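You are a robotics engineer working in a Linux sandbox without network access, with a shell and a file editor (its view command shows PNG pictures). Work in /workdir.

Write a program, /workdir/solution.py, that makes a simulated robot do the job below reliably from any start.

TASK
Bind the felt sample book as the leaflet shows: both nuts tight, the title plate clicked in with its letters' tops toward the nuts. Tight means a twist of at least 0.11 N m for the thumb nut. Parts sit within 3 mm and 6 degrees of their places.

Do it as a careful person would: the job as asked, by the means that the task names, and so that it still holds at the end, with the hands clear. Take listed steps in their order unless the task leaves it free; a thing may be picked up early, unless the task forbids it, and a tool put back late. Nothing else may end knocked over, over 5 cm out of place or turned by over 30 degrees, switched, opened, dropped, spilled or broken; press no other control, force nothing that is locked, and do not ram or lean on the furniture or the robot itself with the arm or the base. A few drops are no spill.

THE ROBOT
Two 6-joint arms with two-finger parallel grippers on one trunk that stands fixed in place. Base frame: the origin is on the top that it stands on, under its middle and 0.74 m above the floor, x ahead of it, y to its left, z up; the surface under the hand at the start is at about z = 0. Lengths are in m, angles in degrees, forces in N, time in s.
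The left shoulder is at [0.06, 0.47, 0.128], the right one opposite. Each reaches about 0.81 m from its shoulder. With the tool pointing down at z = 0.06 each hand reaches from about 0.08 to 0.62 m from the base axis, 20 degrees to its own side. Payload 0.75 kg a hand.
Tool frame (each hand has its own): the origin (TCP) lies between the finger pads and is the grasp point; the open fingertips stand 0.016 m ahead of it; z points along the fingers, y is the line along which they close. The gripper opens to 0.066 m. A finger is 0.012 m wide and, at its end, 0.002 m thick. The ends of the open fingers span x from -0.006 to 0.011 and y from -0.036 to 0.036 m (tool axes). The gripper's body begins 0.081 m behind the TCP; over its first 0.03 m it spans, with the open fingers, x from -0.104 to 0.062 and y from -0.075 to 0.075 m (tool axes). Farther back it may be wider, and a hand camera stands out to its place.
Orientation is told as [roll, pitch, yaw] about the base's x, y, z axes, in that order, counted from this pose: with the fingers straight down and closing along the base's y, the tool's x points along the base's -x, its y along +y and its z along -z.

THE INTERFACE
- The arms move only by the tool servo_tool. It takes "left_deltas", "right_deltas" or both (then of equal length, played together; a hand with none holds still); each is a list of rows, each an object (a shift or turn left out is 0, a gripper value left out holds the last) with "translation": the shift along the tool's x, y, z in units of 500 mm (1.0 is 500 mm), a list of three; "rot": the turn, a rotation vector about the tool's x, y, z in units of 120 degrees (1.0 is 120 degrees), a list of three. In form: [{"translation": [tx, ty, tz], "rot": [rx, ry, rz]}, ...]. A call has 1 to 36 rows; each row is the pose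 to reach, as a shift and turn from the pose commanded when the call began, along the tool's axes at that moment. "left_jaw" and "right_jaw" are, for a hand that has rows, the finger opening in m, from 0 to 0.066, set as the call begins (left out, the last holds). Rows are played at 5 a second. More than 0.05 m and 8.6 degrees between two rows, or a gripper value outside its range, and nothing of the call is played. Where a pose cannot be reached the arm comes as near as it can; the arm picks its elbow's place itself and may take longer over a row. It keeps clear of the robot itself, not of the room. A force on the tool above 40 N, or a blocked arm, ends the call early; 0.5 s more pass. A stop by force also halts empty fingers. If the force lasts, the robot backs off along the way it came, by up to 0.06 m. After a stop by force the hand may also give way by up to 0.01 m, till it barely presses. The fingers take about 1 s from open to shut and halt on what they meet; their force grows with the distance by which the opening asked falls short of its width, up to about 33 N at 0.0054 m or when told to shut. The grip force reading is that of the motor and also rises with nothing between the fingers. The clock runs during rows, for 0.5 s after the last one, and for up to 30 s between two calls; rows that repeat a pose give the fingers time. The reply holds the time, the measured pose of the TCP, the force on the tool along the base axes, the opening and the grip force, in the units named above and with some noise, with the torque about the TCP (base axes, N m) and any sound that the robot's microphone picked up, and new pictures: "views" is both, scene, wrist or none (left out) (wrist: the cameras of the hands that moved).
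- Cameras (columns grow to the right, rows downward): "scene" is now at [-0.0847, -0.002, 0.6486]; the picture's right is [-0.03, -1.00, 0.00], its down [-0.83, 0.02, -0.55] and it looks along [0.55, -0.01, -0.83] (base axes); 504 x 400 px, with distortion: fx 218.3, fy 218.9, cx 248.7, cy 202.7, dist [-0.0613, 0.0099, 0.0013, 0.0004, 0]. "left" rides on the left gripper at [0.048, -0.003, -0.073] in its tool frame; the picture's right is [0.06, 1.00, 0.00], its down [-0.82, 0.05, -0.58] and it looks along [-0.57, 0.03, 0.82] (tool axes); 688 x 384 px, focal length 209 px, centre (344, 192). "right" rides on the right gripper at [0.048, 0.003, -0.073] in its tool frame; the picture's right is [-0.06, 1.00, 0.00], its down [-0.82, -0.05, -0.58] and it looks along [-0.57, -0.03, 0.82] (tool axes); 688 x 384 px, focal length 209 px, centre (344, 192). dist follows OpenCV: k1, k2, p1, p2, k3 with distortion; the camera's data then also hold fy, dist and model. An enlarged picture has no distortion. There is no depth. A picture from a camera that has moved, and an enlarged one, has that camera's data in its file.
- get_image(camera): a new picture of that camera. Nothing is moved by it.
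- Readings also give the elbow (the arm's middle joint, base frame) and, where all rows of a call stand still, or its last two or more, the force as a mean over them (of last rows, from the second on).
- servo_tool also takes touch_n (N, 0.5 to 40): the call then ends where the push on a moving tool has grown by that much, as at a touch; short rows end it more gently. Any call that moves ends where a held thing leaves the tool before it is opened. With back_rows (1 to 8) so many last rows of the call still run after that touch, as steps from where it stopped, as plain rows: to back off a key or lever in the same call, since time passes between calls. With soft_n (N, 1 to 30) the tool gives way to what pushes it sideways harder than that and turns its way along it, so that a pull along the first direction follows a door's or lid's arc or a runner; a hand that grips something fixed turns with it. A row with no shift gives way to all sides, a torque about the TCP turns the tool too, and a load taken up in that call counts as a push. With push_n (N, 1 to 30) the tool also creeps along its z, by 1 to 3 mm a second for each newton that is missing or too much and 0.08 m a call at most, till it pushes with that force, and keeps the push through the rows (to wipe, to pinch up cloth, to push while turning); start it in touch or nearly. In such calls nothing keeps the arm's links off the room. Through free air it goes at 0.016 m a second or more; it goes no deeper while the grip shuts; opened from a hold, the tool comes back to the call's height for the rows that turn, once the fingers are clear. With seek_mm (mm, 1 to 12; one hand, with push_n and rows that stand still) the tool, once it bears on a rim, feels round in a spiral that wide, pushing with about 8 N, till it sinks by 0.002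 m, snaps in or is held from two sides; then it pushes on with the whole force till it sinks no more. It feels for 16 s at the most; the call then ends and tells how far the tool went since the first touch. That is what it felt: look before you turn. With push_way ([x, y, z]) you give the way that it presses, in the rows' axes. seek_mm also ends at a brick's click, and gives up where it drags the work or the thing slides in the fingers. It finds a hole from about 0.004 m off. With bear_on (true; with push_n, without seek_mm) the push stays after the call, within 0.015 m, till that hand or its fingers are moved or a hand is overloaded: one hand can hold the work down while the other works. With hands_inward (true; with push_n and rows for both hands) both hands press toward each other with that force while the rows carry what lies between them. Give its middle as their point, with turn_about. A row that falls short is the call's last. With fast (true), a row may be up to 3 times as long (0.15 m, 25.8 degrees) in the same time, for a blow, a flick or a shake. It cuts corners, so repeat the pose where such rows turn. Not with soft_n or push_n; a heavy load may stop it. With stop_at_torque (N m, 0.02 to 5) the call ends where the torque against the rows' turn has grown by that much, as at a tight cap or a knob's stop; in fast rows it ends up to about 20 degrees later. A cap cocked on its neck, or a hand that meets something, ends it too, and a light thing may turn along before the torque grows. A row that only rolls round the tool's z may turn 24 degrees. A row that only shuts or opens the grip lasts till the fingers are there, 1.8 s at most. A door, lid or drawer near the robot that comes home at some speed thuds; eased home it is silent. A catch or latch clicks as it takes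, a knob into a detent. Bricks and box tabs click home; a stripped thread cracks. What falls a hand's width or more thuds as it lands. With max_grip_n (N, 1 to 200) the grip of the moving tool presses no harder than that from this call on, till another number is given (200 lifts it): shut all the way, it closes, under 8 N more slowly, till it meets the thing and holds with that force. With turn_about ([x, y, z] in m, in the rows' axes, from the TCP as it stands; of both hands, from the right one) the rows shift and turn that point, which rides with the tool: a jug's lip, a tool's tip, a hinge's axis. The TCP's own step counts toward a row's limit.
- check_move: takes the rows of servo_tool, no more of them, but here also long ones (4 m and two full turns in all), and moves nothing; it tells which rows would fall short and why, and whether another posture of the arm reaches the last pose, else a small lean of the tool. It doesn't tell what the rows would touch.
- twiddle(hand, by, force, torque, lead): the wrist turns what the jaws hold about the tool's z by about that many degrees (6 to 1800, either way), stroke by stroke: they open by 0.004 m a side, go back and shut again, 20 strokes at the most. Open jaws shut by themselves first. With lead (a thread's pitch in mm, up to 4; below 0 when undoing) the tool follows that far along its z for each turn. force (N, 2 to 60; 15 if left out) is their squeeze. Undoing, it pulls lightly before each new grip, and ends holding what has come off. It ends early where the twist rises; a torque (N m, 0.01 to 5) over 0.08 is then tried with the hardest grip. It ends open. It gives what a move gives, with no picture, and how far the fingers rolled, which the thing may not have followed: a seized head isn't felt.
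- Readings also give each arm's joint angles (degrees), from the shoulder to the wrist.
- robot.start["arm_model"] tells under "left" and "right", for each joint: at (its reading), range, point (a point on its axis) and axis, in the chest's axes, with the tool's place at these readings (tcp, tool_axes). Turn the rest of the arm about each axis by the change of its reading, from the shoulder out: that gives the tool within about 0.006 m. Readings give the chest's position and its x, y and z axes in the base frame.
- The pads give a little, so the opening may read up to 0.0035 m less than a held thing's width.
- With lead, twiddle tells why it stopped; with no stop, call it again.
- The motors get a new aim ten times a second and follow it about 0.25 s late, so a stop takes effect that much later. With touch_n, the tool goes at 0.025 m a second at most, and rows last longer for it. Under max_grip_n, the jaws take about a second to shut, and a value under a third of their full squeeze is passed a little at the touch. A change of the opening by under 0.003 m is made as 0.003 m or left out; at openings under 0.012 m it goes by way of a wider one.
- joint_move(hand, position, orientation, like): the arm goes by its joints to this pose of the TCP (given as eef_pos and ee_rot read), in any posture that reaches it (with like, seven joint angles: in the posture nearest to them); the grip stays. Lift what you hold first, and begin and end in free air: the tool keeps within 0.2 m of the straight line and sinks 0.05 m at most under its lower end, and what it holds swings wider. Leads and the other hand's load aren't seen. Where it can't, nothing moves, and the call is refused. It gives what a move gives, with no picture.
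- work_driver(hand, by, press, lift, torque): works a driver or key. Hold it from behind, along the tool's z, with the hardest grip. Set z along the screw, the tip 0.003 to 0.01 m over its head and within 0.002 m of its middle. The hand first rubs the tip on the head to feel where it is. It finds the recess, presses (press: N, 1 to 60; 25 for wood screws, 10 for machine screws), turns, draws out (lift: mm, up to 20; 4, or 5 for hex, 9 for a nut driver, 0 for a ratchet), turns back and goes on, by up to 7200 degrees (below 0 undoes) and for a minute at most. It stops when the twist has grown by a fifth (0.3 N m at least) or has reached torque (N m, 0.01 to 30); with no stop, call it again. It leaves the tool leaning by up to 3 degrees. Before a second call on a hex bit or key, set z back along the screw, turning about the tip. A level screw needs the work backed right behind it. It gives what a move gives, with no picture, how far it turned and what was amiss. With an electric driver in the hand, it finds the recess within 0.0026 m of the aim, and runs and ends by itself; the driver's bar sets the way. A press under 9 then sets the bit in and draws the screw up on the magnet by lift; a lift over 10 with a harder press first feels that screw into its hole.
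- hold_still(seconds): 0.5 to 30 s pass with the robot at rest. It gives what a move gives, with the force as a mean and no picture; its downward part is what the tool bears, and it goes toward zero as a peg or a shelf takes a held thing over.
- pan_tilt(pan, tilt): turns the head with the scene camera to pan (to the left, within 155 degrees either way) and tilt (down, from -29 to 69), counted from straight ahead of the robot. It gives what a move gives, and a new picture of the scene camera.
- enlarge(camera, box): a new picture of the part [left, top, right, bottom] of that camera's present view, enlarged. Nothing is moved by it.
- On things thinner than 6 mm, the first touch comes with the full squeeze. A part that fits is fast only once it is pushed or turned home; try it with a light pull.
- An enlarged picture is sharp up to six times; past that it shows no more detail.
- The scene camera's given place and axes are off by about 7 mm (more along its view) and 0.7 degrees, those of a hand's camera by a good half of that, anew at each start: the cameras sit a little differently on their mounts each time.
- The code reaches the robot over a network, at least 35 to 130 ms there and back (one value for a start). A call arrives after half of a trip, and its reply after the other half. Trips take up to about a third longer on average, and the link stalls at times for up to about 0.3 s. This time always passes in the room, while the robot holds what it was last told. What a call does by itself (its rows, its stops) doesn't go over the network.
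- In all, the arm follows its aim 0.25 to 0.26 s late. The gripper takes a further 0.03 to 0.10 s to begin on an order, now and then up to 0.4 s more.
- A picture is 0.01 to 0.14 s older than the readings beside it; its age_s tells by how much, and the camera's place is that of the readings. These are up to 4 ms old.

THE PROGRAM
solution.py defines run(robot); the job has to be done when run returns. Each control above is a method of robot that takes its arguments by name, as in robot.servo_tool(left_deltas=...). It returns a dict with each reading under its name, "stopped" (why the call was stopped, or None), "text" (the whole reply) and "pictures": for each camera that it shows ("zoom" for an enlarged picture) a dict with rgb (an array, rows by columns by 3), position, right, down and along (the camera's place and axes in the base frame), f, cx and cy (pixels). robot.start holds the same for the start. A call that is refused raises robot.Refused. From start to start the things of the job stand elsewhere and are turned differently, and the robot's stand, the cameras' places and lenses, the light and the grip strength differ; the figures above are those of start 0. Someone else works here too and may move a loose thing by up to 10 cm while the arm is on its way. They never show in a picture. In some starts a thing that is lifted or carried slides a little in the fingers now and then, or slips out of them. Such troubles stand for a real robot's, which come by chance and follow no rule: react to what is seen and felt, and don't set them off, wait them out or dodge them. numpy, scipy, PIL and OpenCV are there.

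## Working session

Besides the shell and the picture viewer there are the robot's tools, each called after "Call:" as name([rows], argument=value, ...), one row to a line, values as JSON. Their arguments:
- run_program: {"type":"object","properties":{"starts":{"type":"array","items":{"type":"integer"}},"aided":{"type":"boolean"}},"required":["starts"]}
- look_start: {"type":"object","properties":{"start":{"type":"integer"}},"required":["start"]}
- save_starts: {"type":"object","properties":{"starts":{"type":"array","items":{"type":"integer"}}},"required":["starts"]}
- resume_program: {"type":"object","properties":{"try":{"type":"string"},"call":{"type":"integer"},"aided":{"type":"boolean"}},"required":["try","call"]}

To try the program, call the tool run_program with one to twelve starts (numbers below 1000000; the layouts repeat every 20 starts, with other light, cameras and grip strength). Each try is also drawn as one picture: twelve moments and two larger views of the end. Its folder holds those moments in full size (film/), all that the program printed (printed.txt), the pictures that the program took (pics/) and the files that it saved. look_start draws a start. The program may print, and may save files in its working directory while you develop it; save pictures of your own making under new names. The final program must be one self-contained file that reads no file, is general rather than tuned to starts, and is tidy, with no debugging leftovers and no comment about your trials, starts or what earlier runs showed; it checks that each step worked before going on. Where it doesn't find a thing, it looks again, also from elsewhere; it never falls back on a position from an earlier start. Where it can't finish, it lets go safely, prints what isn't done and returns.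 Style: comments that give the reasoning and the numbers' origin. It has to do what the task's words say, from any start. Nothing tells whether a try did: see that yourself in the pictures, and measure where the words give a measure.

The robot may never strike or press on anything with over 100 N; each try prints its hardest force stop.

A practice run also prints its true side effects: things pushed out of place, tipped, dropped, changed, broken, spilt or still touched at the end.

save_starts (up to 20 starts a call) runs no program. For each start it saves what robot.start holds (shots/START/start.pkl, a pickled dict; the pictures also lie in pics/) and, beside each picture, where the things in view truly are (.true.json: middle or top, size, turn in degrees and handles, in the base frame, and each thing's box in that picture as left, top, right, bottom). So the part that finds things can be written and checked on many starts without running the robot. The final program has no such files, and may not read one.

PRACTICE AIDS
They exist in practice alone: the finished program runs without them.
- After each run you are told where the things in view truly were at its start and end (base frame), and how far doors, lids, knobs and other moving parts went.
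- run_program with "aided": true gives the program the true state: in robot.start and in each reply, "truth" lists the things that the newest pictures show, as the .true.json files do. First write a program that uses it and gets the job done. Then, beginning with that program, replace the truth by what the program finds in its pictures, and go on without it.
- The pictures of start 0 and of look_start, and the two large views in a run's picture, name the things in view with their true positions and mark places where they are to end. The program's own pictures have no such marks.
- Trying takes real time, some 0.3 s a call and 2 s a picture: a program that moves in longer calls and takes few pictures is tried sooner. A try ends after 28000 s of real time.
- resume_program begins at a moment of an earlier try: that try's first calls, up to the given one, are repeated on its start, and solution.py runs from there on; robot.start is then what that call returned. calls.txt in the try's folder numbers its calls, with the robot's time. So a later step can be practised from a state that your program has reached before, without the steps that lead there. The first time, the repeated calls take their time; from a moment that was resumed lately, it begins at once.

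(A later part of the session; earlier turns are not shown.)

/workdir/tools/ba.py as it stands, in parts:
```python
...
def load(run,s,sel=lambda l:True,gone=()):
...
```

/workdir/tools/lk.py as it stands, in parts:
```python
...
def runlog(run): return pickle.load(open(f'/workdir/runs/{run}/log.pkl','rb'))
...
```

```bash
cd /workdir; cat src/c_arm.py; cat tools/tail.py; cat tools/lk.py
```

```text
# ---------------------------------------------------------------- an arm

JOINTS = [0, 1, 3, 4, 5, 6]  # the third of the seven readings is no joint
TIPS = pose(at=(0, 0, 16 * MM))  # "tool" below is the middle of the finger ends, 16 mm past the TCP
FINGERS_DOWN = np.diag([-1.0, 1.0, -1.0])
SUBSETS = [np.flatnonzero([k >> j & 1 for j in range(6)]) for k in range(1, 64)]

# What lies between an arm's readings and the truth, as standard deviations: the arm's
# stand, its joints' zeros, their flex per metre of lever, the camera's turn on its mount,
# and a rest that changes with the posture.
STAND, ZEROS, FLEX, MOUNT, REST = slice(0, 6), slice(6, 12), slice(12, 18), slice(18, 21), slice(21, 27)
REST_SPREAD = spread_of(0.9, 0.14)
ERROR_SPREAD = block_diag(spread_of([14, 12, 1.5], [0.2, 0.2, 1]),
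                          np.diag((np.array([1.5, 1, 1, 3, 2.5, 3, 0.1, 2, 2, 2, 2, 0.1]) * DEG) ** 2),
                          np.eye(3) * (0.5 * DEG) ** 2, REST_SPREAD)

# Measured in free air: a joint hangs below its command by SAG per metre of lever, and friction
# holds it STICKING + GRINDING * lever short of there. It lands within about SCATTER.
SAG = np.array([0, 2.1, 0.9, 0, 0, 0]) * DEG
STICKING = np.array([0.25, 0.3, 0.25, 0.22, 0.15, 0.2]) * DEG
GRINDING = np.array([0, 1.2, 0.7, 0, 0, 0]) * DEG
SCATTER = 0.17 * DEG


class Arm:
    """One arm. Poses are true ones: its pictures teach it how far off its readings are."""

    def __init__(self, robot, side):
        self.robot, self.side, self.sign = robot, side, 1 if side == "left" else -1
        start, model = robot.start, robot.start["arm_model"][side]
        chest = pose(np.transpose(start["chest axes"]), start["chest position"])
        self.home = np.array(model["at"])[JOINTS] * DEG
        self.limits = np.array(model["range"])[JOINTS] * DEG
        self.points = apply(chest, np.array(model["point"])[JOINTS])
        self.axes = unit(np.array(model["axis"])[JOINTS] @ chest[:3, :3].T)
        self.end = chest @ pose(np.transpose(model["tool_axes"]), model["tcp"])
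        self.end[:3, :3] = turn(turn_vector(self.end[:3, :3]))
        self.errors, self.spread = np.zeros(len(ERROR_SPREAD)), ERROR_SPREAD.copy()
        self.trim = np.zeros((2, 6))  # learnt extra lead for each joint, going down and going up
        self.held = self.grip = None
        self.read(start)
        self.looked_from, self.aim = self.q, self.q
        self.sent = self.chain(self.q)[0]
        self.eye = inverse(self.sent @ TIPS) @ camera_pose(start["pictures"][side])

    def chain(self, q):
        """The TCP as the robot reads it at these joint angles, and its Jacobian."""
        moved, axes, points = np.eye(4), np.empty((6, 3)), np.empty((6, 3))
        for j, rot in enumerate(turn(self.axes * (q - self.home)[:, None])):
            axes[j], points[j] = moved[:3, :3] @ self.axes[j], apply(moved, self.points[j])
            moved = moved @ pose(rot, self.points[j] - rot @ self.points[j])
        T = moved @ self.end
        return T, np.vstack([np.cross(axes, T[:3, 3] - points).T, axes.T])

    def read(self, reply):
        """The joints read to 0.1 degree; the TCP's reading refines them about fivefold."""
        self.reply, self.opening = reply, reply[f"{self.side}_opening"]
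        q = np.array(reply[f"{self.side}_joint angles"])[JOINTS] * DEG
        rot = Rotation.from_euler("xyz", reply[f"{self.side}_ee_rot"], degrees=True).as_matrix()
        T, jacobian = self.chain(q)
        miss = gap(pose(rot @ FINGERS_DOWN, reply[f"{self.side}_eef_pos"]), T)
        weight = 1 / np.repeat([MM, DEG], 3)
        self.q = q + np.linalg.lstsq(np.vstack([jacobian * weight[:, None], np.eye(6) / DEG]),
                                     np.r_[miss * weight, np.zeros(6)], rcond=None)[0]

    def tool(self, q=None, errors=None):
        q, errors = self.q if q is None else q, self.errors if errors is None else errors
        bent = q + errors[ZEROS] + errors[FLEX] * self.chain(q)[1][2]
        return nudged(nudged(np.eye(4), errors[STAND]) @ self.chain(bent)[0] @ TIPS, errors[REST])

    def camera(self, errors=None):
        errors = self.errors if errors is None else errors
        return self.tool(errors=errors) @ pose(turn(errors[MOUNT])) @ self.eye

    def camera_doubt(self):
        """How the camera's pose depends on the errors, and its spread before a new picture."""
        keep = np.ones(len(self.errors))
        keep[REST] = np.exp(-np.linalg.norm(self.q - self.looked_from) / (40 * DEG) - 0.01)
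        self.errors, self.spread, self.looked_from = self.errors * keep, self.spread * np.outer(keep, keep), self.q
        self.spread[REST, REST] += REST_SPREAD * (1 - keep[-1] ** 2)
        now = self.camera()
        slopes = np.column_stack([gap(self.camera(self.errors + 1e-6 * e), now) / 1e-6 for e in np.eye(len(keep))])
        return slopes, slopes @ self.spread @ slopes.T + spread_of(0.05, 0.02)

    def learn(self, slopes, before, seen_from, after):
        """A Kalman update from where a picture turned out to be taken."""
        gain = self.spread @ slopes.T @ np.linalg.inv(before)
        self.errors = self.errors + gain @ gap(seen_from, self.camera())
        self.spread = self.spread - gain @ (before - after) @ gain.T

    def slopes(self, q, point):
        """The Jacobian of a point that moves with the tool."""
        T, jacobian = self.chain(q + self.errors[ZEROS])
        jacobian[:3] += np.cross(jacobian[3:].T, point - T[:3, 3]).T
        return jacobian

    def solve(self, goal, q):
        """Joint angles near q that bring the tool to goal, or None if that is out of easy reach."""
        for _ in range(25):
            T = self.tool(q)
            step = np.linalg.lstsq(self.slopes(q, T[:3, 3]), gap(goal, T), rcond=1e-4)[0]
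            q = q + step / max(1, np.abs(step).max() / 0.3)
            if np.abs(step).max() < 1e-4:
                inside = np.all((q > self.limits[:, 0] + 4 * DEG) & (q < self.limits[:, 1] - 4 * DEG))
                return q if inside and q[2] > STRETCHED else None
        return None

    def command(self, q, way):
        """What to ask of the joints so that they get to q, moving each the given way (-1 to 1)."""
        lever = -self.chain(q)[1][2]
        lead = STICKING + GRINDING * np.abs(lever) + np.where(way > 0, self.trim[1], self.trim[0])
        return q - SAG * lever + way * lead + (1 - np.abs(way)) * (self.trim[1] - self.trim[0]) / 2

    def play(self, aims, jaw=None, **options):
        """Send joint commands as rows. Rows count from the last commanded pose, so that is tracked."""
        for first in range(0, len(aims), 36):
            poses = [self.chain(aim)[0] for aim in aims[first:first + 36]]
            steps = [inverse(self.sent) @ T for T in poses]
            options[f"{self.side}_deltas"] = [
                {"translation": (D[:3, 3] / 0.5).tolist(), "rot": (turn_vector(D[:3, :3]) / (120 * DEG)).tolist()}
                for D in steps]
            if jaw is not None:
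                options[f"{self.side}_jaw"] = float(jaw)
            self.read(self.robot.servo_tool(**options))
            self.sent, self.aim = poses[-1], aims[first + len(poses) - 1]
            if self.reply["stopped"]:
                break
        return self.reply

    def hold(self, rows=1, jaw=None, **options):
        return self.play([self.aim] * rows, jaw, **options)

    def resync(self):
        """A joint move is the one way to give the commanded pose outright; this one stays in place."""
        self.aim = self.command(self.q, np.zeros(6))
        self.sent = self.chain(self.aim)[0]
        angles = Rotation.from_matrix(self.sent[:3, :3] @ FINGERS_DOWN).as_euler("xyz", degrees=True)
        self.read(self.robot.joint_move(hand=self.side, position=self.sent[:3, 3].tolist(),
                                        orientation=angles.tolist()))

    def follow(self, path, touching=False, **options):
        """Lead the joints along a path, then ease off to where friction holds them best."""
        start, goal = self.q, path[-1]
        way = np.clip(np.diff([start, *path], axis=0) / (0.08 * DEG), -1, 1)
        aims = [self.command(q, w) for q, w in zip(path, way)]
        idle = np.all(np.array(path) == start, axis=0)
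        aims = [np.where(idle, self.aim, aim) for aim in aims + aims[-1:] + [self.command(goal, 0 * goal)]]
        self.play(aims, **options)
        if not touching and not self.reply["stopped"]:
            for j in np.flatnonzero(np.abs(way[-1]) == 1):
                up = int(way[-1, j] > 0)
                self.trim[up, j] = np.clip(self.trim[up, j] + 0.3 * (goal - self.q)[j] * way[-1, j],
                                           -STICKING[j], 2 * STICKING[j] + 0.5 * GRINDING[j])
        return self.reply

    def move(self, *goals, pace=25 * MM, **options):
        """Straight lines through the goals, at most `pace` and 6 degrees a row."""
        path, now = [self.q], self.tool()
        for goal in goals:
            step = gap(goal, now)
            count = int(max(np.linalg.norm(step[:3]) / pace, np.linalg.norm(step[3:]) / (6 * DEG))) + 1
            for k in range(1, count + 1):
                path.append(self.solve(nudged(now, step * k / count), path[-1]))
                if path[-1] is None:
                    raise Setback(f"the {self.side} arm cannot reach {goal[:3, 3].round(3)}")
            now = goal
        return self.follow(path[1:], **options)

    def nudge(self, goal, frame, leeway, **options):
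        """One small step of tool @ frame toward goal, by the joints that leave the least error.

        Every joint that moves adds its scatter, so the long levers stay still where they can.
        """
        now = self.tool() @ frame
        slopes, miss = self.slopes(self.q, now[:3, 3]) / leeway[:, None], gap(goal, now) / leeway
        best = None
        for subset in SUBSETS:
            part = slopes[:, subset]
            step = np.linalg.solve(part.T @ part + np.eye(len(subset)) / (4 * DEG) ** 2, part.T @ miss)
            cost = np.sum((part @ step - miss) ** 2) + np.sum(part ** 2) * SCATTER ** 2
            if best is None or cost < best[0]:
                best = cost, subset, step
        q = self.q.copy()
        q[best[1]] += best[2]
        return self.follow([q], **options)

    def settle(self, goal, frame, leeway, tries=12):
        """Nudge until within the leeway (shifts and turns about the base's axes)."""
        for _ in range(tries):
            if np.all(np.abs(gap(goal, self.tool() @ frame)) < leeway):
                return True
            self.nudge(goal, frame, leeway)
        return False


STRETCHED = 32 * DEG  # the elbow's reading when the wrist is at 0.596 of the 0.606 m it can reach


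class Setback(Exception):
    """A step did not work out."""


def leeway_of(shift, turning):
    return np.sqrt(np.diag(spread_of(shift, turning)))


# ---- development only
import pickle as _pickle, time as _time, traceback as _tb
np.set_printoptions(suppress=True, precision=2, linewidth=200)
_LOG, _LOOKS = [], []
def _overlay(view, E, S=1.5, gain=1.6):
    im = cv2.resize(np.clip(view.rgb * gain, 0, 255).astype('u1'), None, fx=S, fy=S, interpolation=cv2.INTER_LINEAR)
    for a, n, o, m, p in zip(E.pixels, E.normal, E.offsets, E.miss, E.peak):
        a = a + n * (o - m)
        pt = lambda q: tuple(np.round(((q + 0.5) * S - 0.5) * 16).astype(int))
        c = (255, 0, 0) if p < 0.7 else (0, 255, 255) if abs(m) < 0.5 else (255, 0, 255)
        cv2.circle(im, pt(a), 14, c, -1, cv2.LINE_AA, 4)
        if p >= 0.7: cv2.line(im, pt(a), pt(a + n * m * 4), c, 1, cv2.LINE_AA, 4)
    return im
def _note(self, arm, view, things, edges, blur):
    n = len(_LOOKS)
    print(f"  look {n} call {len(_LOG)} {arm.side} blur {blur:.1f} met {edges.met.mean():.2f} of {len(edges.met)}",
          *[f"{t.name}:{edges.met[edges.index == i].sum()}/{(edges.index == i).sum()}" for i, t in enumerate(things) if t is arm.held or t is self.kit.back or t in self.kit.nuts])
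    cv2.imwrite(f"look{n:03d}.jpg", _overlay(view, edges)[..., ::-1], [cv2.IMWRITE_JPEG_QUALITY, 88])
    _LOOKS.append(dict(call=len(_LOG), side=arm.side, q=arm.q, T=view.T, f=view.f, errors=arm.errors, eye=arm.eye, tool=arm.tool(), opening=arm.opening,
                       things={t.name: t.T for t in things}, held=arm.held and arm.held.name))
Binder.note = _note
class _Logged:
    def __init__(s, robot): s._r = robot; s.start = robot.start; s.Refused = robot.Refused
    def __getattr__(s, name):
        def call(**k):
            r = getattr(s._r, name)(**k)
            _LOG.append((name, k, {a: b for a, b in r.items() if a != "pictures"}))
            if r.get("stopped"): print("  STOPPED", len(_LOG), name, r["stopped"])
            return r
        return call
def _checkpoint(self, name):
    state = dict(self.__dict__); robot = state.pop("robot")
    for a in self.arms: a.robot = None; a.reply = {k: v for k, v in a.reply.items() if k != "pictures"}
    class P(_pickle.Pickler):
        def persistent_id(s, o): return o.__name__ if isinstance(o, type) and o.__name__ in ("Arm", "Kit", "Part", "Thing", "Solid", "View") else None
    P(open(f"state{len(_LOG):04d}.pkl", "wb")).dump(state)
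    for a in self.arms: a.robot = robot
    print("CHECKPOINT", len(_LOG), name)
Binder.checkpoint = _checkpoint
def _restore(robot, path):
    class U(_pickle.Unpickler):
        def persistent_load(s, n): return globals()[n]
    b = Binder.__new__(Binder); b.__dict__.update(U(open(path, "rb")).load()); b.robot = robot
    for a in b.arms: a.robot = robot
    _LOG.extend([None] * int(path[-8:-4]))
    return b
_MOVES = []
_follow = Arm.follow
def _logged_follow(self, path, touching=False, **o):
    q0, trim = self.q, self.trim.copy()
    r = _follow(self, path, touching, **o)
    _MOVES.append((self.side, q0, np.array(path), self.q, trim, touching, self.chain(path[-1])[1][2], len(_LOG)))
    return r
Arm.follow = _logged_follow
_run = run
def run(robot):
    t = _time.time()
    try:
        _run(_Logged(robot))
    except Exception:
        print(_tb.format_exc()[-1500:])
    _pickle.dump(dict(log=_LOG, looks=_LOOKS, moves=_MOVES), open("log.pkl", "wb"))
    print("real", round(_time.time() - t), "cpu", round(_time.process_time()))
import sys,pickle,json,glob,os; sys.path[:0]=['.','tools']
import importlib.util
exec(''.join(open(f).read() for f in sorted(glob.glob('/workdir/src/*.py'))))
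exec(open('/workdir/tools/tail.py').read().split('def _note')[0])
from PIL import Image
def picture(f):
    j=json.load(open(f[:-4]+'.json')); j['rgb']=np.array(Image.open(f).convert('RGB')); return j
def runlog(run): return pickle.load(open(f'/workdir/runs/{run}/log.pkl','rb'))
def show(ims,cols,scale=1,out='pics/m.png'):
    while len(ims)%cols: ims.append(np.zeros_like(ims[0]))
    a=np.vstack([np.hstack(ims[i:i+cols]) for i in range(0,len(ims),cols)])
    Image.fromarray(cv2.resize(a,None,fx=scale,fy=scale,interpolation=cv2.INTER_AREA)).save(out)
```

View /workdir/start0/pics/000_scene.png

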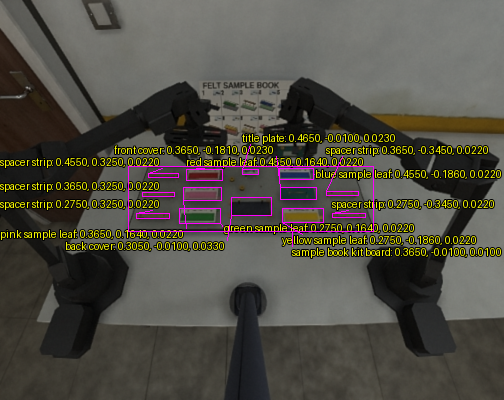

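```bash
cd /workdir; ls runs/011_start0 | head -80; tail -70 runs/011_start0/printed.txt; cat shots/0/pics/000_scene.true.json | head -c 3000; cat tools/t12.py
```

```text
calls.txt
film
film.png
log.pkl
look000.jpg
look001.jpg
look002.jpg
look003.jpg
look004.jpg
look005.jpg
look006.jpg
look007.jpg
look008.jpg
look009.jpg
look010.jpg
look011.jpg
look012.jpg
look013.jpg
look014.jpg
look015.jpg
look016.jpg
look017.jpg
look018.jpg
look019.jpg
look020.jpg
look021.jpg
look022.jpg
look023.jpg
look024.jpg
look025.jpg
look026.jpg
look027.jpg
look028.jpg
look029.jpg
look030.jpg
look031.jpg
look032.jpg
look033.jpg
look034.jpg
look035.jpg
look036.jpg
look037.jpg
look038.jpg
look039.jpg
look040.jpg
look041.jpg
look042.jpg
look043.jpg
look044.jpg
look045.jpg
look046.jpg
look047.jpg
look048.jpg
look049.jpg
look050.jpg
look051.jpg
look052.jpg
look053.jpg
look054.jpg
look055.jpg
look056.jpg
look057.jpg
look058.jpg
pics
printed.txt
solution.py
state0061.pkl
state0088.pkl
state0110.pkl
state0133.pkl
state0158.pkl
state0188.pkl
state0212.pkl
aligned [ 0.43  0.41  2.12 -0.76  0.   -0.05] [0.5, -1.1, -0.6]
engaged [-0.06  0.63 -6.21 -0.25  0.52  0.24] [-0.7, 2.3, -1.4]
  look 37 call 154 left blur 0.9 met 0.91 of 438 back cover:5/6 red leaf:170/195
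seen [-0.21  0.52 -6.3  -0.15  0.38  0.2 ] [-0.7, 2.3, -1.4]
down [  1.06   0.52 -25.89   0.24   0.16   0.15] [0.9, -1.7, -0.4]
  look 38 call 158 left blur 1.5 met 0.95 of 451 back cover:37/46
lies [ 0.76  0.57 -0.39  0.17 -0.04  0.09]
CHECKPOINT 158 red leaf
== spacer 3
  look 39 call 160 left blur 2.9 met 0.82 of 328 back cover:0/0
  look 40 call 162 left blur 1.8 met 0.76 of 320 back cover:0/0
settled True [-0.36 -1.   -0.65 -1.59 -0.38 -0.26]
shut 0.0148 33.6 [   0.36   -0.89    0.08 1000.  ]
  look 41 call 168 left blur 1.7 met 0.91 of 343 back cover:0/0 spacer 3:88/102
lifted 0.0148 [0.02 1.54 1.08 2.23 0.38 0.32]
  look 42 call 170 left blur 2.6 met 0.94 of 351 back cover:0/0 spacer 3:82/95
  look 43 call 173 left blur 1.4 met 0.97 of 371 back cover:1/1 spacer 3:91/97
True
aligned [ 0.09  0.27  2.18  0.36 -0.42 -0.04] [-0.2, -0.6, 0.0]
engaged [ 0.5   0.03 -4.43  0.73 -0.31 -0.01] [-2.1, 2.5, -1.3]
  look 44 call 184 left blur 0.9 met 0.95 of 357 back cover:2/2 spacer 3:76/85
seen [ 0.51  0.02 -3.77  1.41 -0.13  0.06] [-2.1, 2.5, -1.3]
down [ 1.67 -1.61 -9.97 -0.98 -0.61 -0.05] [-3.7, 7.0, 9.4]
  look 45 call 188 left blur 1.4 met 0.79 of 391 back cover:2/12
lies [ 0.35  0.05 -0.02 -0.01  0.01 -0.26]
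CHECKPOINT 188 spacer 3
== yellow leaf
  look 46 call 191 right blur 2.6 met 0.93 of 545 back cover:9/14
  look 47 call 193 right blur 1.9 met 0.88 of 621 back cover:12/18
settled True [-0.25  1.99  0.67  0.48 -0.42  0.09]
shut 0.0508 32.8 [ -18.02    0.77   -0.93 1000.  ]
  look 48 call 198 right blur 1.7 met 0.92 of 433 back cover:4/9 yellow leaf:176/192
lifted 0.0508 [-0.07 -1.59 -0.73 -0.46  1.27 -0.07]
  look 49 call 200 right blur 2.6 met 0.90 of 432 back cover:0/0 yellow leaf:201/233
  look 50 call 202 right blur 1.3 met 0.92 of 423 back cover:1/4 yellow leaf:206/231
True
aligned [ 0.36  0.14  2.5   0.14 -0.01 -0.06] [-1.5, -0.3, -0.2]
engaged [ 0.24 -0.78 -6.81 -0.57  0.54  0.07] [0.4, 1.2, -1.5]
  look 51 call 208 right blur 0.9 met 0.90 of 419 back cover:2/8 yellow leaf:197/224
seen [ 0.54 -0.72 -7.   -0.56  0.47  0.1 ] [0.4, 1.2, -1.5]
down [  1.3   -0.03 -19.51  -0.04  -0.05   0.07] [-0.7, -2.4, -2.5]
  look 52 call 212 right blur 1.6 met 0.98 of 404 back cover:4/9
lies [ 1.25 -0.41 -0.42 -0.06 -0.38 -0.06]
CHECKPOINT 212 yellow leaf
== spacer 4
  look 53 call 214 right blur 2.7 met 0.87 of 396 back cover:11/11
  look 54 call 216 right blur 1.9 met 0.82 of 421 back cover:12/12
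settled True [-0.16 -0.11  0.76 -0.23 -1.09 -0.34]
shut 0.0148 33.3 [   1.13    2.96   -1.2  1000.  ]
  look 55 call 220 right blur 1.7 met 0.95 of 360 back cover:7/7 spacer 4:94/106
lifted 0.0148 [-0.11 -0.71 -0.52 -0.04  0.96  0.23]
  look 56 call 222 right blur 2.6 met 0.95 of 325 back cover:0/0 spacer 4:88/102
  look 57 call 225 right blur 1.4 met 0.94 of 326 back cover:0/2 spacer 4:85/95
True
aligned [-0.05 -0.41  3.16  0.6  -1.13  0.1 ] [-1.1, -2.3, -0.3]
engaged [ 1.46  1.86  1.07  0.97 -1.4  -0.07] [-3.1, -5.5, 2.2]
  look 58 call 228 right blur 0.9 met 0.95 of 354 back cover:0/1 spacer 4:84/92
seen [ 1.51  3.01 -0.27  0.16 -0.96  0.13] [-3.1, -5.5, 2.2]
Traceback (most recent call last):
  File "solution.py", line 902, in run
    _run(_Logged(robot))
    ~~~~^^^^^^^^^^^^^^^^
  File "solution.py", line 839, in run
    binder.thread(arm, part, height)
    ~~~~~~~~~~~~~^^^^^^^^^^^^^^^^^^^
  File "solution.py", line 817, in thread
    raise Setback("not on")
<run_path>.Setback: not on

real 193 cpu 20
{"time_s": 0.0, "things": [{"name": "green sample leaf", "centre": [0.275, 0.164, 0.022], "size": [0.133, 0.052, 0.005], "yaw": -90.0, "tilt": 0, "foot_top_z": [0.02, 0.025], "box": [179, 208, 220, 223]}, {"name": "spacer strip", "centre": [0.275, 0.325, 0.022], "size": [0.114, 0.016, 0.003], "yaw": -90.0, "tilt": 0, "foot_top_z": [0.02, 0.023], "box": [136, 213, 169, 218]}, {"name": "blue sample leaf", "centre": [0.455, -0.186, 0.022], "size": [0.133, 0.052, 0.005], "yaw": -90.0, "tilt": 0, "foot_top_z": [0.02, 0.025], "box": [279, 168, 313, 179]}, {"name": "spacer strip", "centre": [0.365, 0.325, 0.022], "size": [0.114, 0.016, 0.003], "yaw": -90.0, "tilt": 0, "foot_top_z": [0.02, 0.023], "box": [142, 192, 174, 196]}, {"name": "red sample leaf", "centre": [0.455, 0.164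, 0.022], "size": [0.133, 0.052, 0.005], "yaw": -90.0, "tilt": 0, "foot_top_z": [0.02, 0.025], "box": [186, 169, 222, 180]}, {"name": "spacer strip", "centre": [0.455, 0.325, 0.022], "size": [0.114, 0.016, 0.003], "yaw": -90.0, "tilt": 0, "foot_top_z": [0.02, 0.023], "box": [148, 173, 178, 177]}, {"name": "yellow sample leaf", "centre": [0.275, -0.186, 0.022], "size": [0.133, 0.052, 0.005], "yaw": -90.0, "tilt": 0, "foot_top_z": [0.02, 0.025], "box": [282, 208, 323, 222]}, {"name": "spacer strip", "centre": [0.275, -0.345, 0.022], "size": [0.114, 0.016, 0.003], "yaw": -90.0, "tilt": 0, "foot_top_z": [0.02, 0.023], "box": [332, 213, 365, 217]}, {"name": "pink sample leaf", "centre": [0.365, 0.164, 0.022], "size": [0.133, 0.052, 0.005], "yaw": -90.0, "tilt": 0, "foot_top_z": [0.02, 0.025], "box": [183, 187, 221, 200]}, {"name": "spacer strip", "centre": [0.365, -0.345, 0.022], "size": [0.114, 0.016, 0.003], "yaw": -90.0, "tilt": 0, "foot_top_z": [0.02, 0.023], "box": [326, 191, 358, 195]}, {"name": "front cover", "centre": [0.365, -0.181, 0.023], "size": [0.122, 0.052, 0.005], "yaw": -90.0, "tilt": 0, "foot_top_z": [0.02, 0.025], "box": [280, 187, 316, 199]}, {"name": "thumb nut", "centre": [0.43, 0.059, 0.019], "size": [0.018, 0.018, 0.013], "yaw": 75.0, "tilt": 0, "foot_top_z": [0.012, 0.025]}, {"name": "thumb nut", "centre": [0.388, 0.02, 0.019], "size": [0.018, 0.018, 0.013], "yaw": -176.0, "tilt": 0, "foot_top_z": [0.012, 0.025]}, {"name": "title plate", "centre": [0.465, -0.01, 0.023], "size": [0.06, 0.02, 0.006], "yaw": -90.0, "tilt": 0, "foot_top_z": [0.02, 0.026], "box": [242, 169, 258, 174]}, {"name": "back cover", "centre": [0.305, -0.01, 0.033], "size": [0.138, 0.056, 0.042], "yaw": -90.0, "tilt": 0, "foot_top_z": [0.012, 0.054], "box": [231, 197, 271, 215]}, {"name":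 "sample book kit board", "centre": [0.365, -0.01, 0.01], "size": [0.83, 0.28, 0.02], "yaw": -90.0, "tilt": 0, "foot_top_z": [0.0, 0.02], "box": [128, 166, 373, 231]}]}from lk import *
from scipy.optimize import least_squares
L=runlog('012_start0'); zs=sorted(glob.glob('runs/012_start0/pics/*zoom.png'))
V=[View(picture(z),l['T']) for z,l in zip(zs,L['looks'])]
def shape(views,build,P,T,others,spread):
    keys=list(P); T0=T.copy()
    for scale,reach in((6,8),(4,8),(2,8),(2,4),(1,6),(1,4),(1,4)):
        rows=[];offs=[];ws=[];Es=[]
        for v in views:
            so=build(P); th=Thing('x',so,T); E=Edges(v,[th]+others,[0],scale,reach); off,peak=E.peaks(np.zeros(len(E.index)))
            J=E.slopes(T[:3,3]); Jp=np.zeros((len(off),len(keys)))
            for j,k in enumerate(keys):
                s2=build({**P,k:P[k]+0.01})
                for i,tag in enumerate(E.tags):
                    n,a,b=map(int,tag[:3]); c=(s2[n].corners-so[n].corners)/0.01
                    Jp[i,j]=J[i,:3]@T[:3,:3]@(c[a]*(1-tag[3])+c[b]*tag[3])
            rows.append(np.hstack([J,Jp])); offs.append(off); ws.append(np.clip((peak-0.6)/0.2,0,1)); E.offsets,E.peak,E.miss=off,peak,off; Es.append(E)
        J,off,w0=np.vstack(rows),np.concatenate(offs),np.concatenate(ws); d=np.zeros(J.shape[1])
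        pr=block_diag(np.linalg.inv(spread),np.eye(len(keys))*(1 if scale<4 else 1000))
        for it in range(8):
            w=w0/(1+((off-J@d)/scale/2)**2)/scale**2; H=J.T@(J*w[:,None])+pr; d=np.linalg.solve(H,J.T@(w*off)+pr@np.r_[gap(T0,T),np.zeros(len(keys))])
        T=nudged(T,d[:6]); P={k:P[k]+x for k,x in zip(keys,d[6:])}
    print({k:round(float(x),2) for k,x in P.items()},np.sqrt(np.diag(np.linalg.inv(H)))[6:],gap(T,T0)/leeway_of(1,1))
    return [_overlay(v,E,S=1) for v,E in zip(views,Es)]
B=L['looks'][0]['things']['board']; kit=Kit(B)
for t in kit.things(): t.T=L['looks'][1]['things'][t.name]
nut=lambda P:[drum(0,0,[(P['r'],P['h1']),(P['r'],P['h2']),(P['rt'],P['h'])],BRASS,sides=24,holes=[(0,0,P['rh'])]),drum(0,0,[(P['rc'],0),(P['rc'],5.5)],BRASS,sides=24)]
ims=shape(V[2:],nut,dict(r=8.8,h1=4.3,h2=12,rt=7.7,h=13,rh=2.75,rc=6),B@pose(at=(.065,.069,.0124)),[kit.board],spread_of([2,2,.02],0.01))
post=lambda P:[drum(0,40,[(P['r'],4),(P['r'],P['hc']),(P['rt'],P['h'])],BRASS)]
sp=kit.pages[5]; sp.T=raised(sp.T,0.044-sp.T[2,3])
for v in V[:1]:
    sp.spread=spread_of(1,1); fit(v,[sp,kit.pages[4],kit.board],[sp],[(6,8),(3,4),(1,4)]); print(gap(sp.T,kit.back.T)/leeway_of(1,1))
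ims+=shape(V[:2],post,dict(r=2.45,hc=40,rt=1.4,h=42),kit.back.T,[sp,kit.pages[4],kit.board],spread_of([2,2,.02],0.01))
show([i[:,150:550] for i in ims],3)
```

```bash
cd /workdir; echo "overlay=_overlay" >> tools/lk.py; sed -i 's/_overlay/overlay/' tools/t12.py; python tools/t12.py; cat /tmp/x1.py
```

```text
{'r': 9.01, 'h1': 3.93, 'h2': 12.26, 'rt': 7.69, 'h': 13.03, 'rh': 2.87, 'rc': 5.85} [0.01 0.04 0.04 0.15 0.05 0.03 0.05] [-0.05  0.27  0.   -0.    0.   -0.  ]
[ 1.18 -1.14 31.18  0.12  0.31  0.02]
{'r': 2.54, 'hc': 41.0, 'rt': 1.71, 'h': 42.13} [0.02 0.12 0.19 0.17] [ 0.22  0.14 -0.    0.    0.    0.  ]
def zoom_on(b, arm, point, half=57):
    v = View({"rgb": np.zeros((384,688,3)), "f":208.6, "cx":344, "cy":192}, arm.camera())
    u = v.project(point); h = half*384/688
    u = np.clip(u, [half,h], [688-half,384-h])
    return b.robot.enlarge(camera=arm.side, box=[int(u[0]-half), int(u[1]-h), int(u[0]+half), int(u[1]+h)])
def _run(robot):
    print(robot.start.keys())
    b = _restore(robot, "/workdir/runs/011_start0/state0188.pkl")
    L, R = b.arms
    k = b.kit
    post = apply(k.back.T, [0, .04, .036])
    L.move(raised(L.tool(), 0.02), jaw=0.066)
    for lean, yaw, at in ((40, 0, (0.02, 0.03, 0.02)), (35, -50, (-0.02, 0.03, 0.03))):
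        L.move(pose(turn(UP*yaw*DEG) @ pointing(np.array([1.,0,0]), lean*DEG), post + np.array(at)+[0,0,0.02]))
        b.look(L, k.pages[5]); zoom_on(b, L, post)
        print(gap(k.pages[5].T, k.back.T)/leeway_of(1,1))
    nut = k.board.T[:3,3] + [0.065, 0.069, 0.018]
    for lean, at in ((0, (0, -0.02, 0.025)), (30, (0, 0.0, 0.03)), (55, (0, 0.03, 0.03))):
        L.move(pose(pointing(np.array([1.,0,0]), lean*DEG), nut + np.array(at)+[0,0,0.03]), pose(pointing(np.array([1.,0,0]), lean*DEG), nut + np.array(at)))
        b.look(L); zoom_on(b, L, nut)
```

View /workdir/pics/m.png

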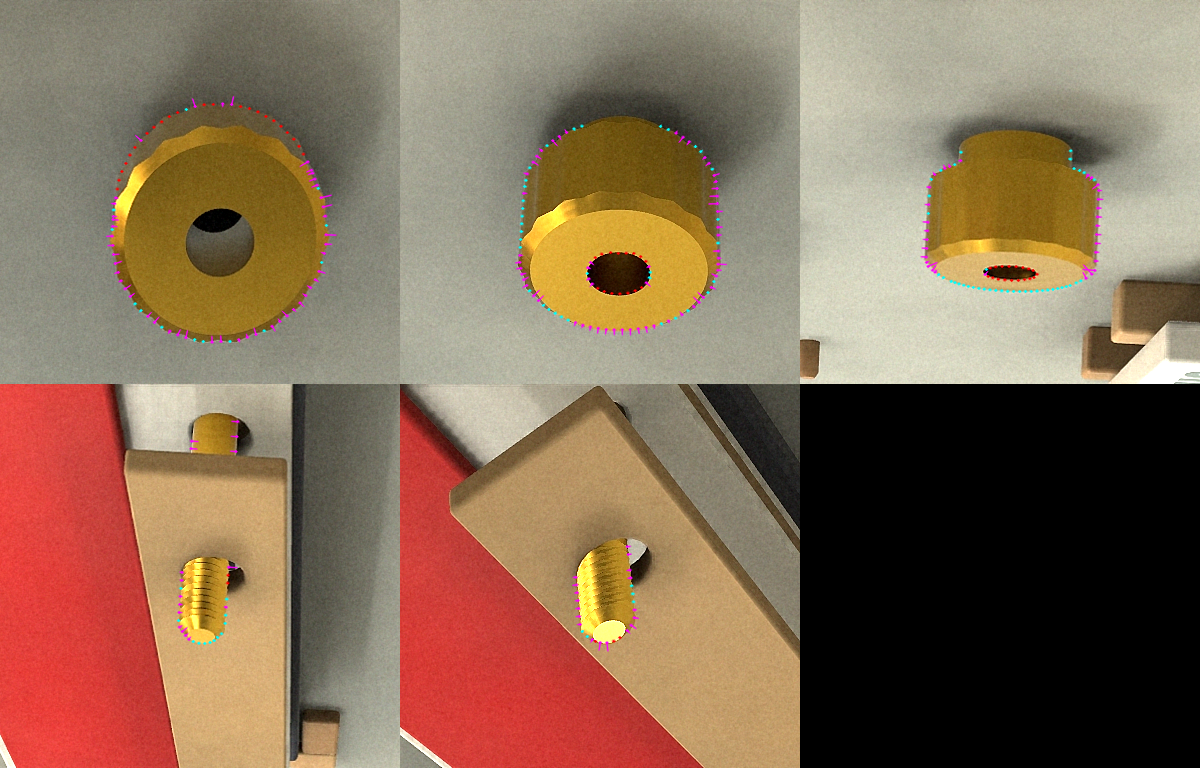

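```bash
cd /workdir; cat > /tmp/q.py <<'E'
import sys; sys.path.insert(0,'tools')
from lk import *
L=runlog('011_start0')
for n,k,r in L['log'][36:44]:
    print(n,[x for x in k], list(r.keys()) if n!='servo_tool' else '')
    if n!='servo_tool': print(r['text'][:900])
print(L['log'][36][2]['text'])
print(json.load(open(sorted(glob.glob('runs/012_start0/pics/*zoom.json'))[0])))
E
python /tmp/q.py; ls shots/0/pics start0/pics; ls pics | head -50
```

```text
servo_tool ['left_deltas'] 
servo_tool ['left_deltas'] 
servo_tool ['left_deltas'] 
servo_tool ['left_deltas'] 
servo_tool ['left_deltas'] 
servo_tool ['left_deltas'] 
servo_tool ['left_deltas'] 
servo_tool ['left_deltas'] 
clock: 52.2
left_eef_pos: [0.3042, -0.0054, 0.073]
left_ee_rot: [-3.7, -11.1, -85.1]
left_force: [1.0, -2.7, 0.6]
left_torque: [0.11, 0.02, -0.02]
left_opening: 0.0508
left_gripper_force: 32.7
left_joint angles: [59.8, 33.4, 0.0, 71.6, 8.7, 66.9, -28.5]
left_elbow: [0.1679, 0.2839, 0.3463]
right_eef_pos: [0.1356, -0.2651, 0.1663]
right_ee_rot: [-0.9, -2.7, 91.2]
right_force: [-0.8, 0.1, -1.2]
right_torque: [-0.01, -0.02, 0.02]
right_opening: 0.045
right_gripper_force: 0.0
right_joint angles: [69.6, -27.7, 0.0, 128.3, 0.2, 76.6, -21.7]
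right_elbow: [0.03, -0.5511, 0.4208]
left joints allow a turn about the tool's z of: [140.0, -200.0]
chest position: [0.0001, 0.0001, 0.128]
chest axes: [[1.0, 0.0, 0.0], [0.0, 1.0, 0.0], [0.0, 0.0, 1.0]]
head pan, tilt: [-1.5, 56.5]
{'position': [0.338, 0.1555, 0.1292], 'right': [0.9837, 0.149, -0.1008], 'down': [0.132, -0.2173, 0.9671], 'along': [0.1222, -0.9646, -0.2334], 'f': 1258.7, 'cx': 513.0, 'cy': 617.5, 'age_s': 0.038}
shots/0/pics:
000_left.json
000_left.png
000_left.true.json
000_right.json
000_right.png
000_right.true.json
000_scene.json
000_scene.png
000_scene.true.json

start0/pics:
000_left.json
000_left.png
000_right.json
000_right.png
000_scene.json
000_scene.png
all_scene.png
fix.pkl
leaflet.png
m.png
n.png
```

```bash
cd /workdir; cat > /tmp/q.py <<'E'
import sys; sys.path.insert(0,'tools')
from lk import *
L=runlog('011_start0')
c=0
for i,(n,k,r) in enumerate(L['log']):
    if n in('get_image','enlarge'):
        c+=1
        if c in (3,9): print(n,list(r.keys()), r['text'][:900])
print(L['log'][36][2].keys())
E
python /tmp/q.py
```

```text
get_image ['stopped', 'text', 'taken'] taken
get_image ['stopped', 'text', 'taken'] taken
dict_keys(['stopped', 'text', 'clock', 'left_eef_pos', 'left_ee_rot', 'left_force', 'left_torque', 'left_opening', 'left_gripper_force', 'left_joint angles', 'left_elbow', 'right_eef_pos', 'right_ee_rot', 'right_force', 'right_torque', 'right_opening', 'right_gripper_force', 'right_joint angles', 'right_elbow', "left joints allow a turn about the tool's z of", 'chest position', 'chest axes', 'head pan, tilt'])
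```

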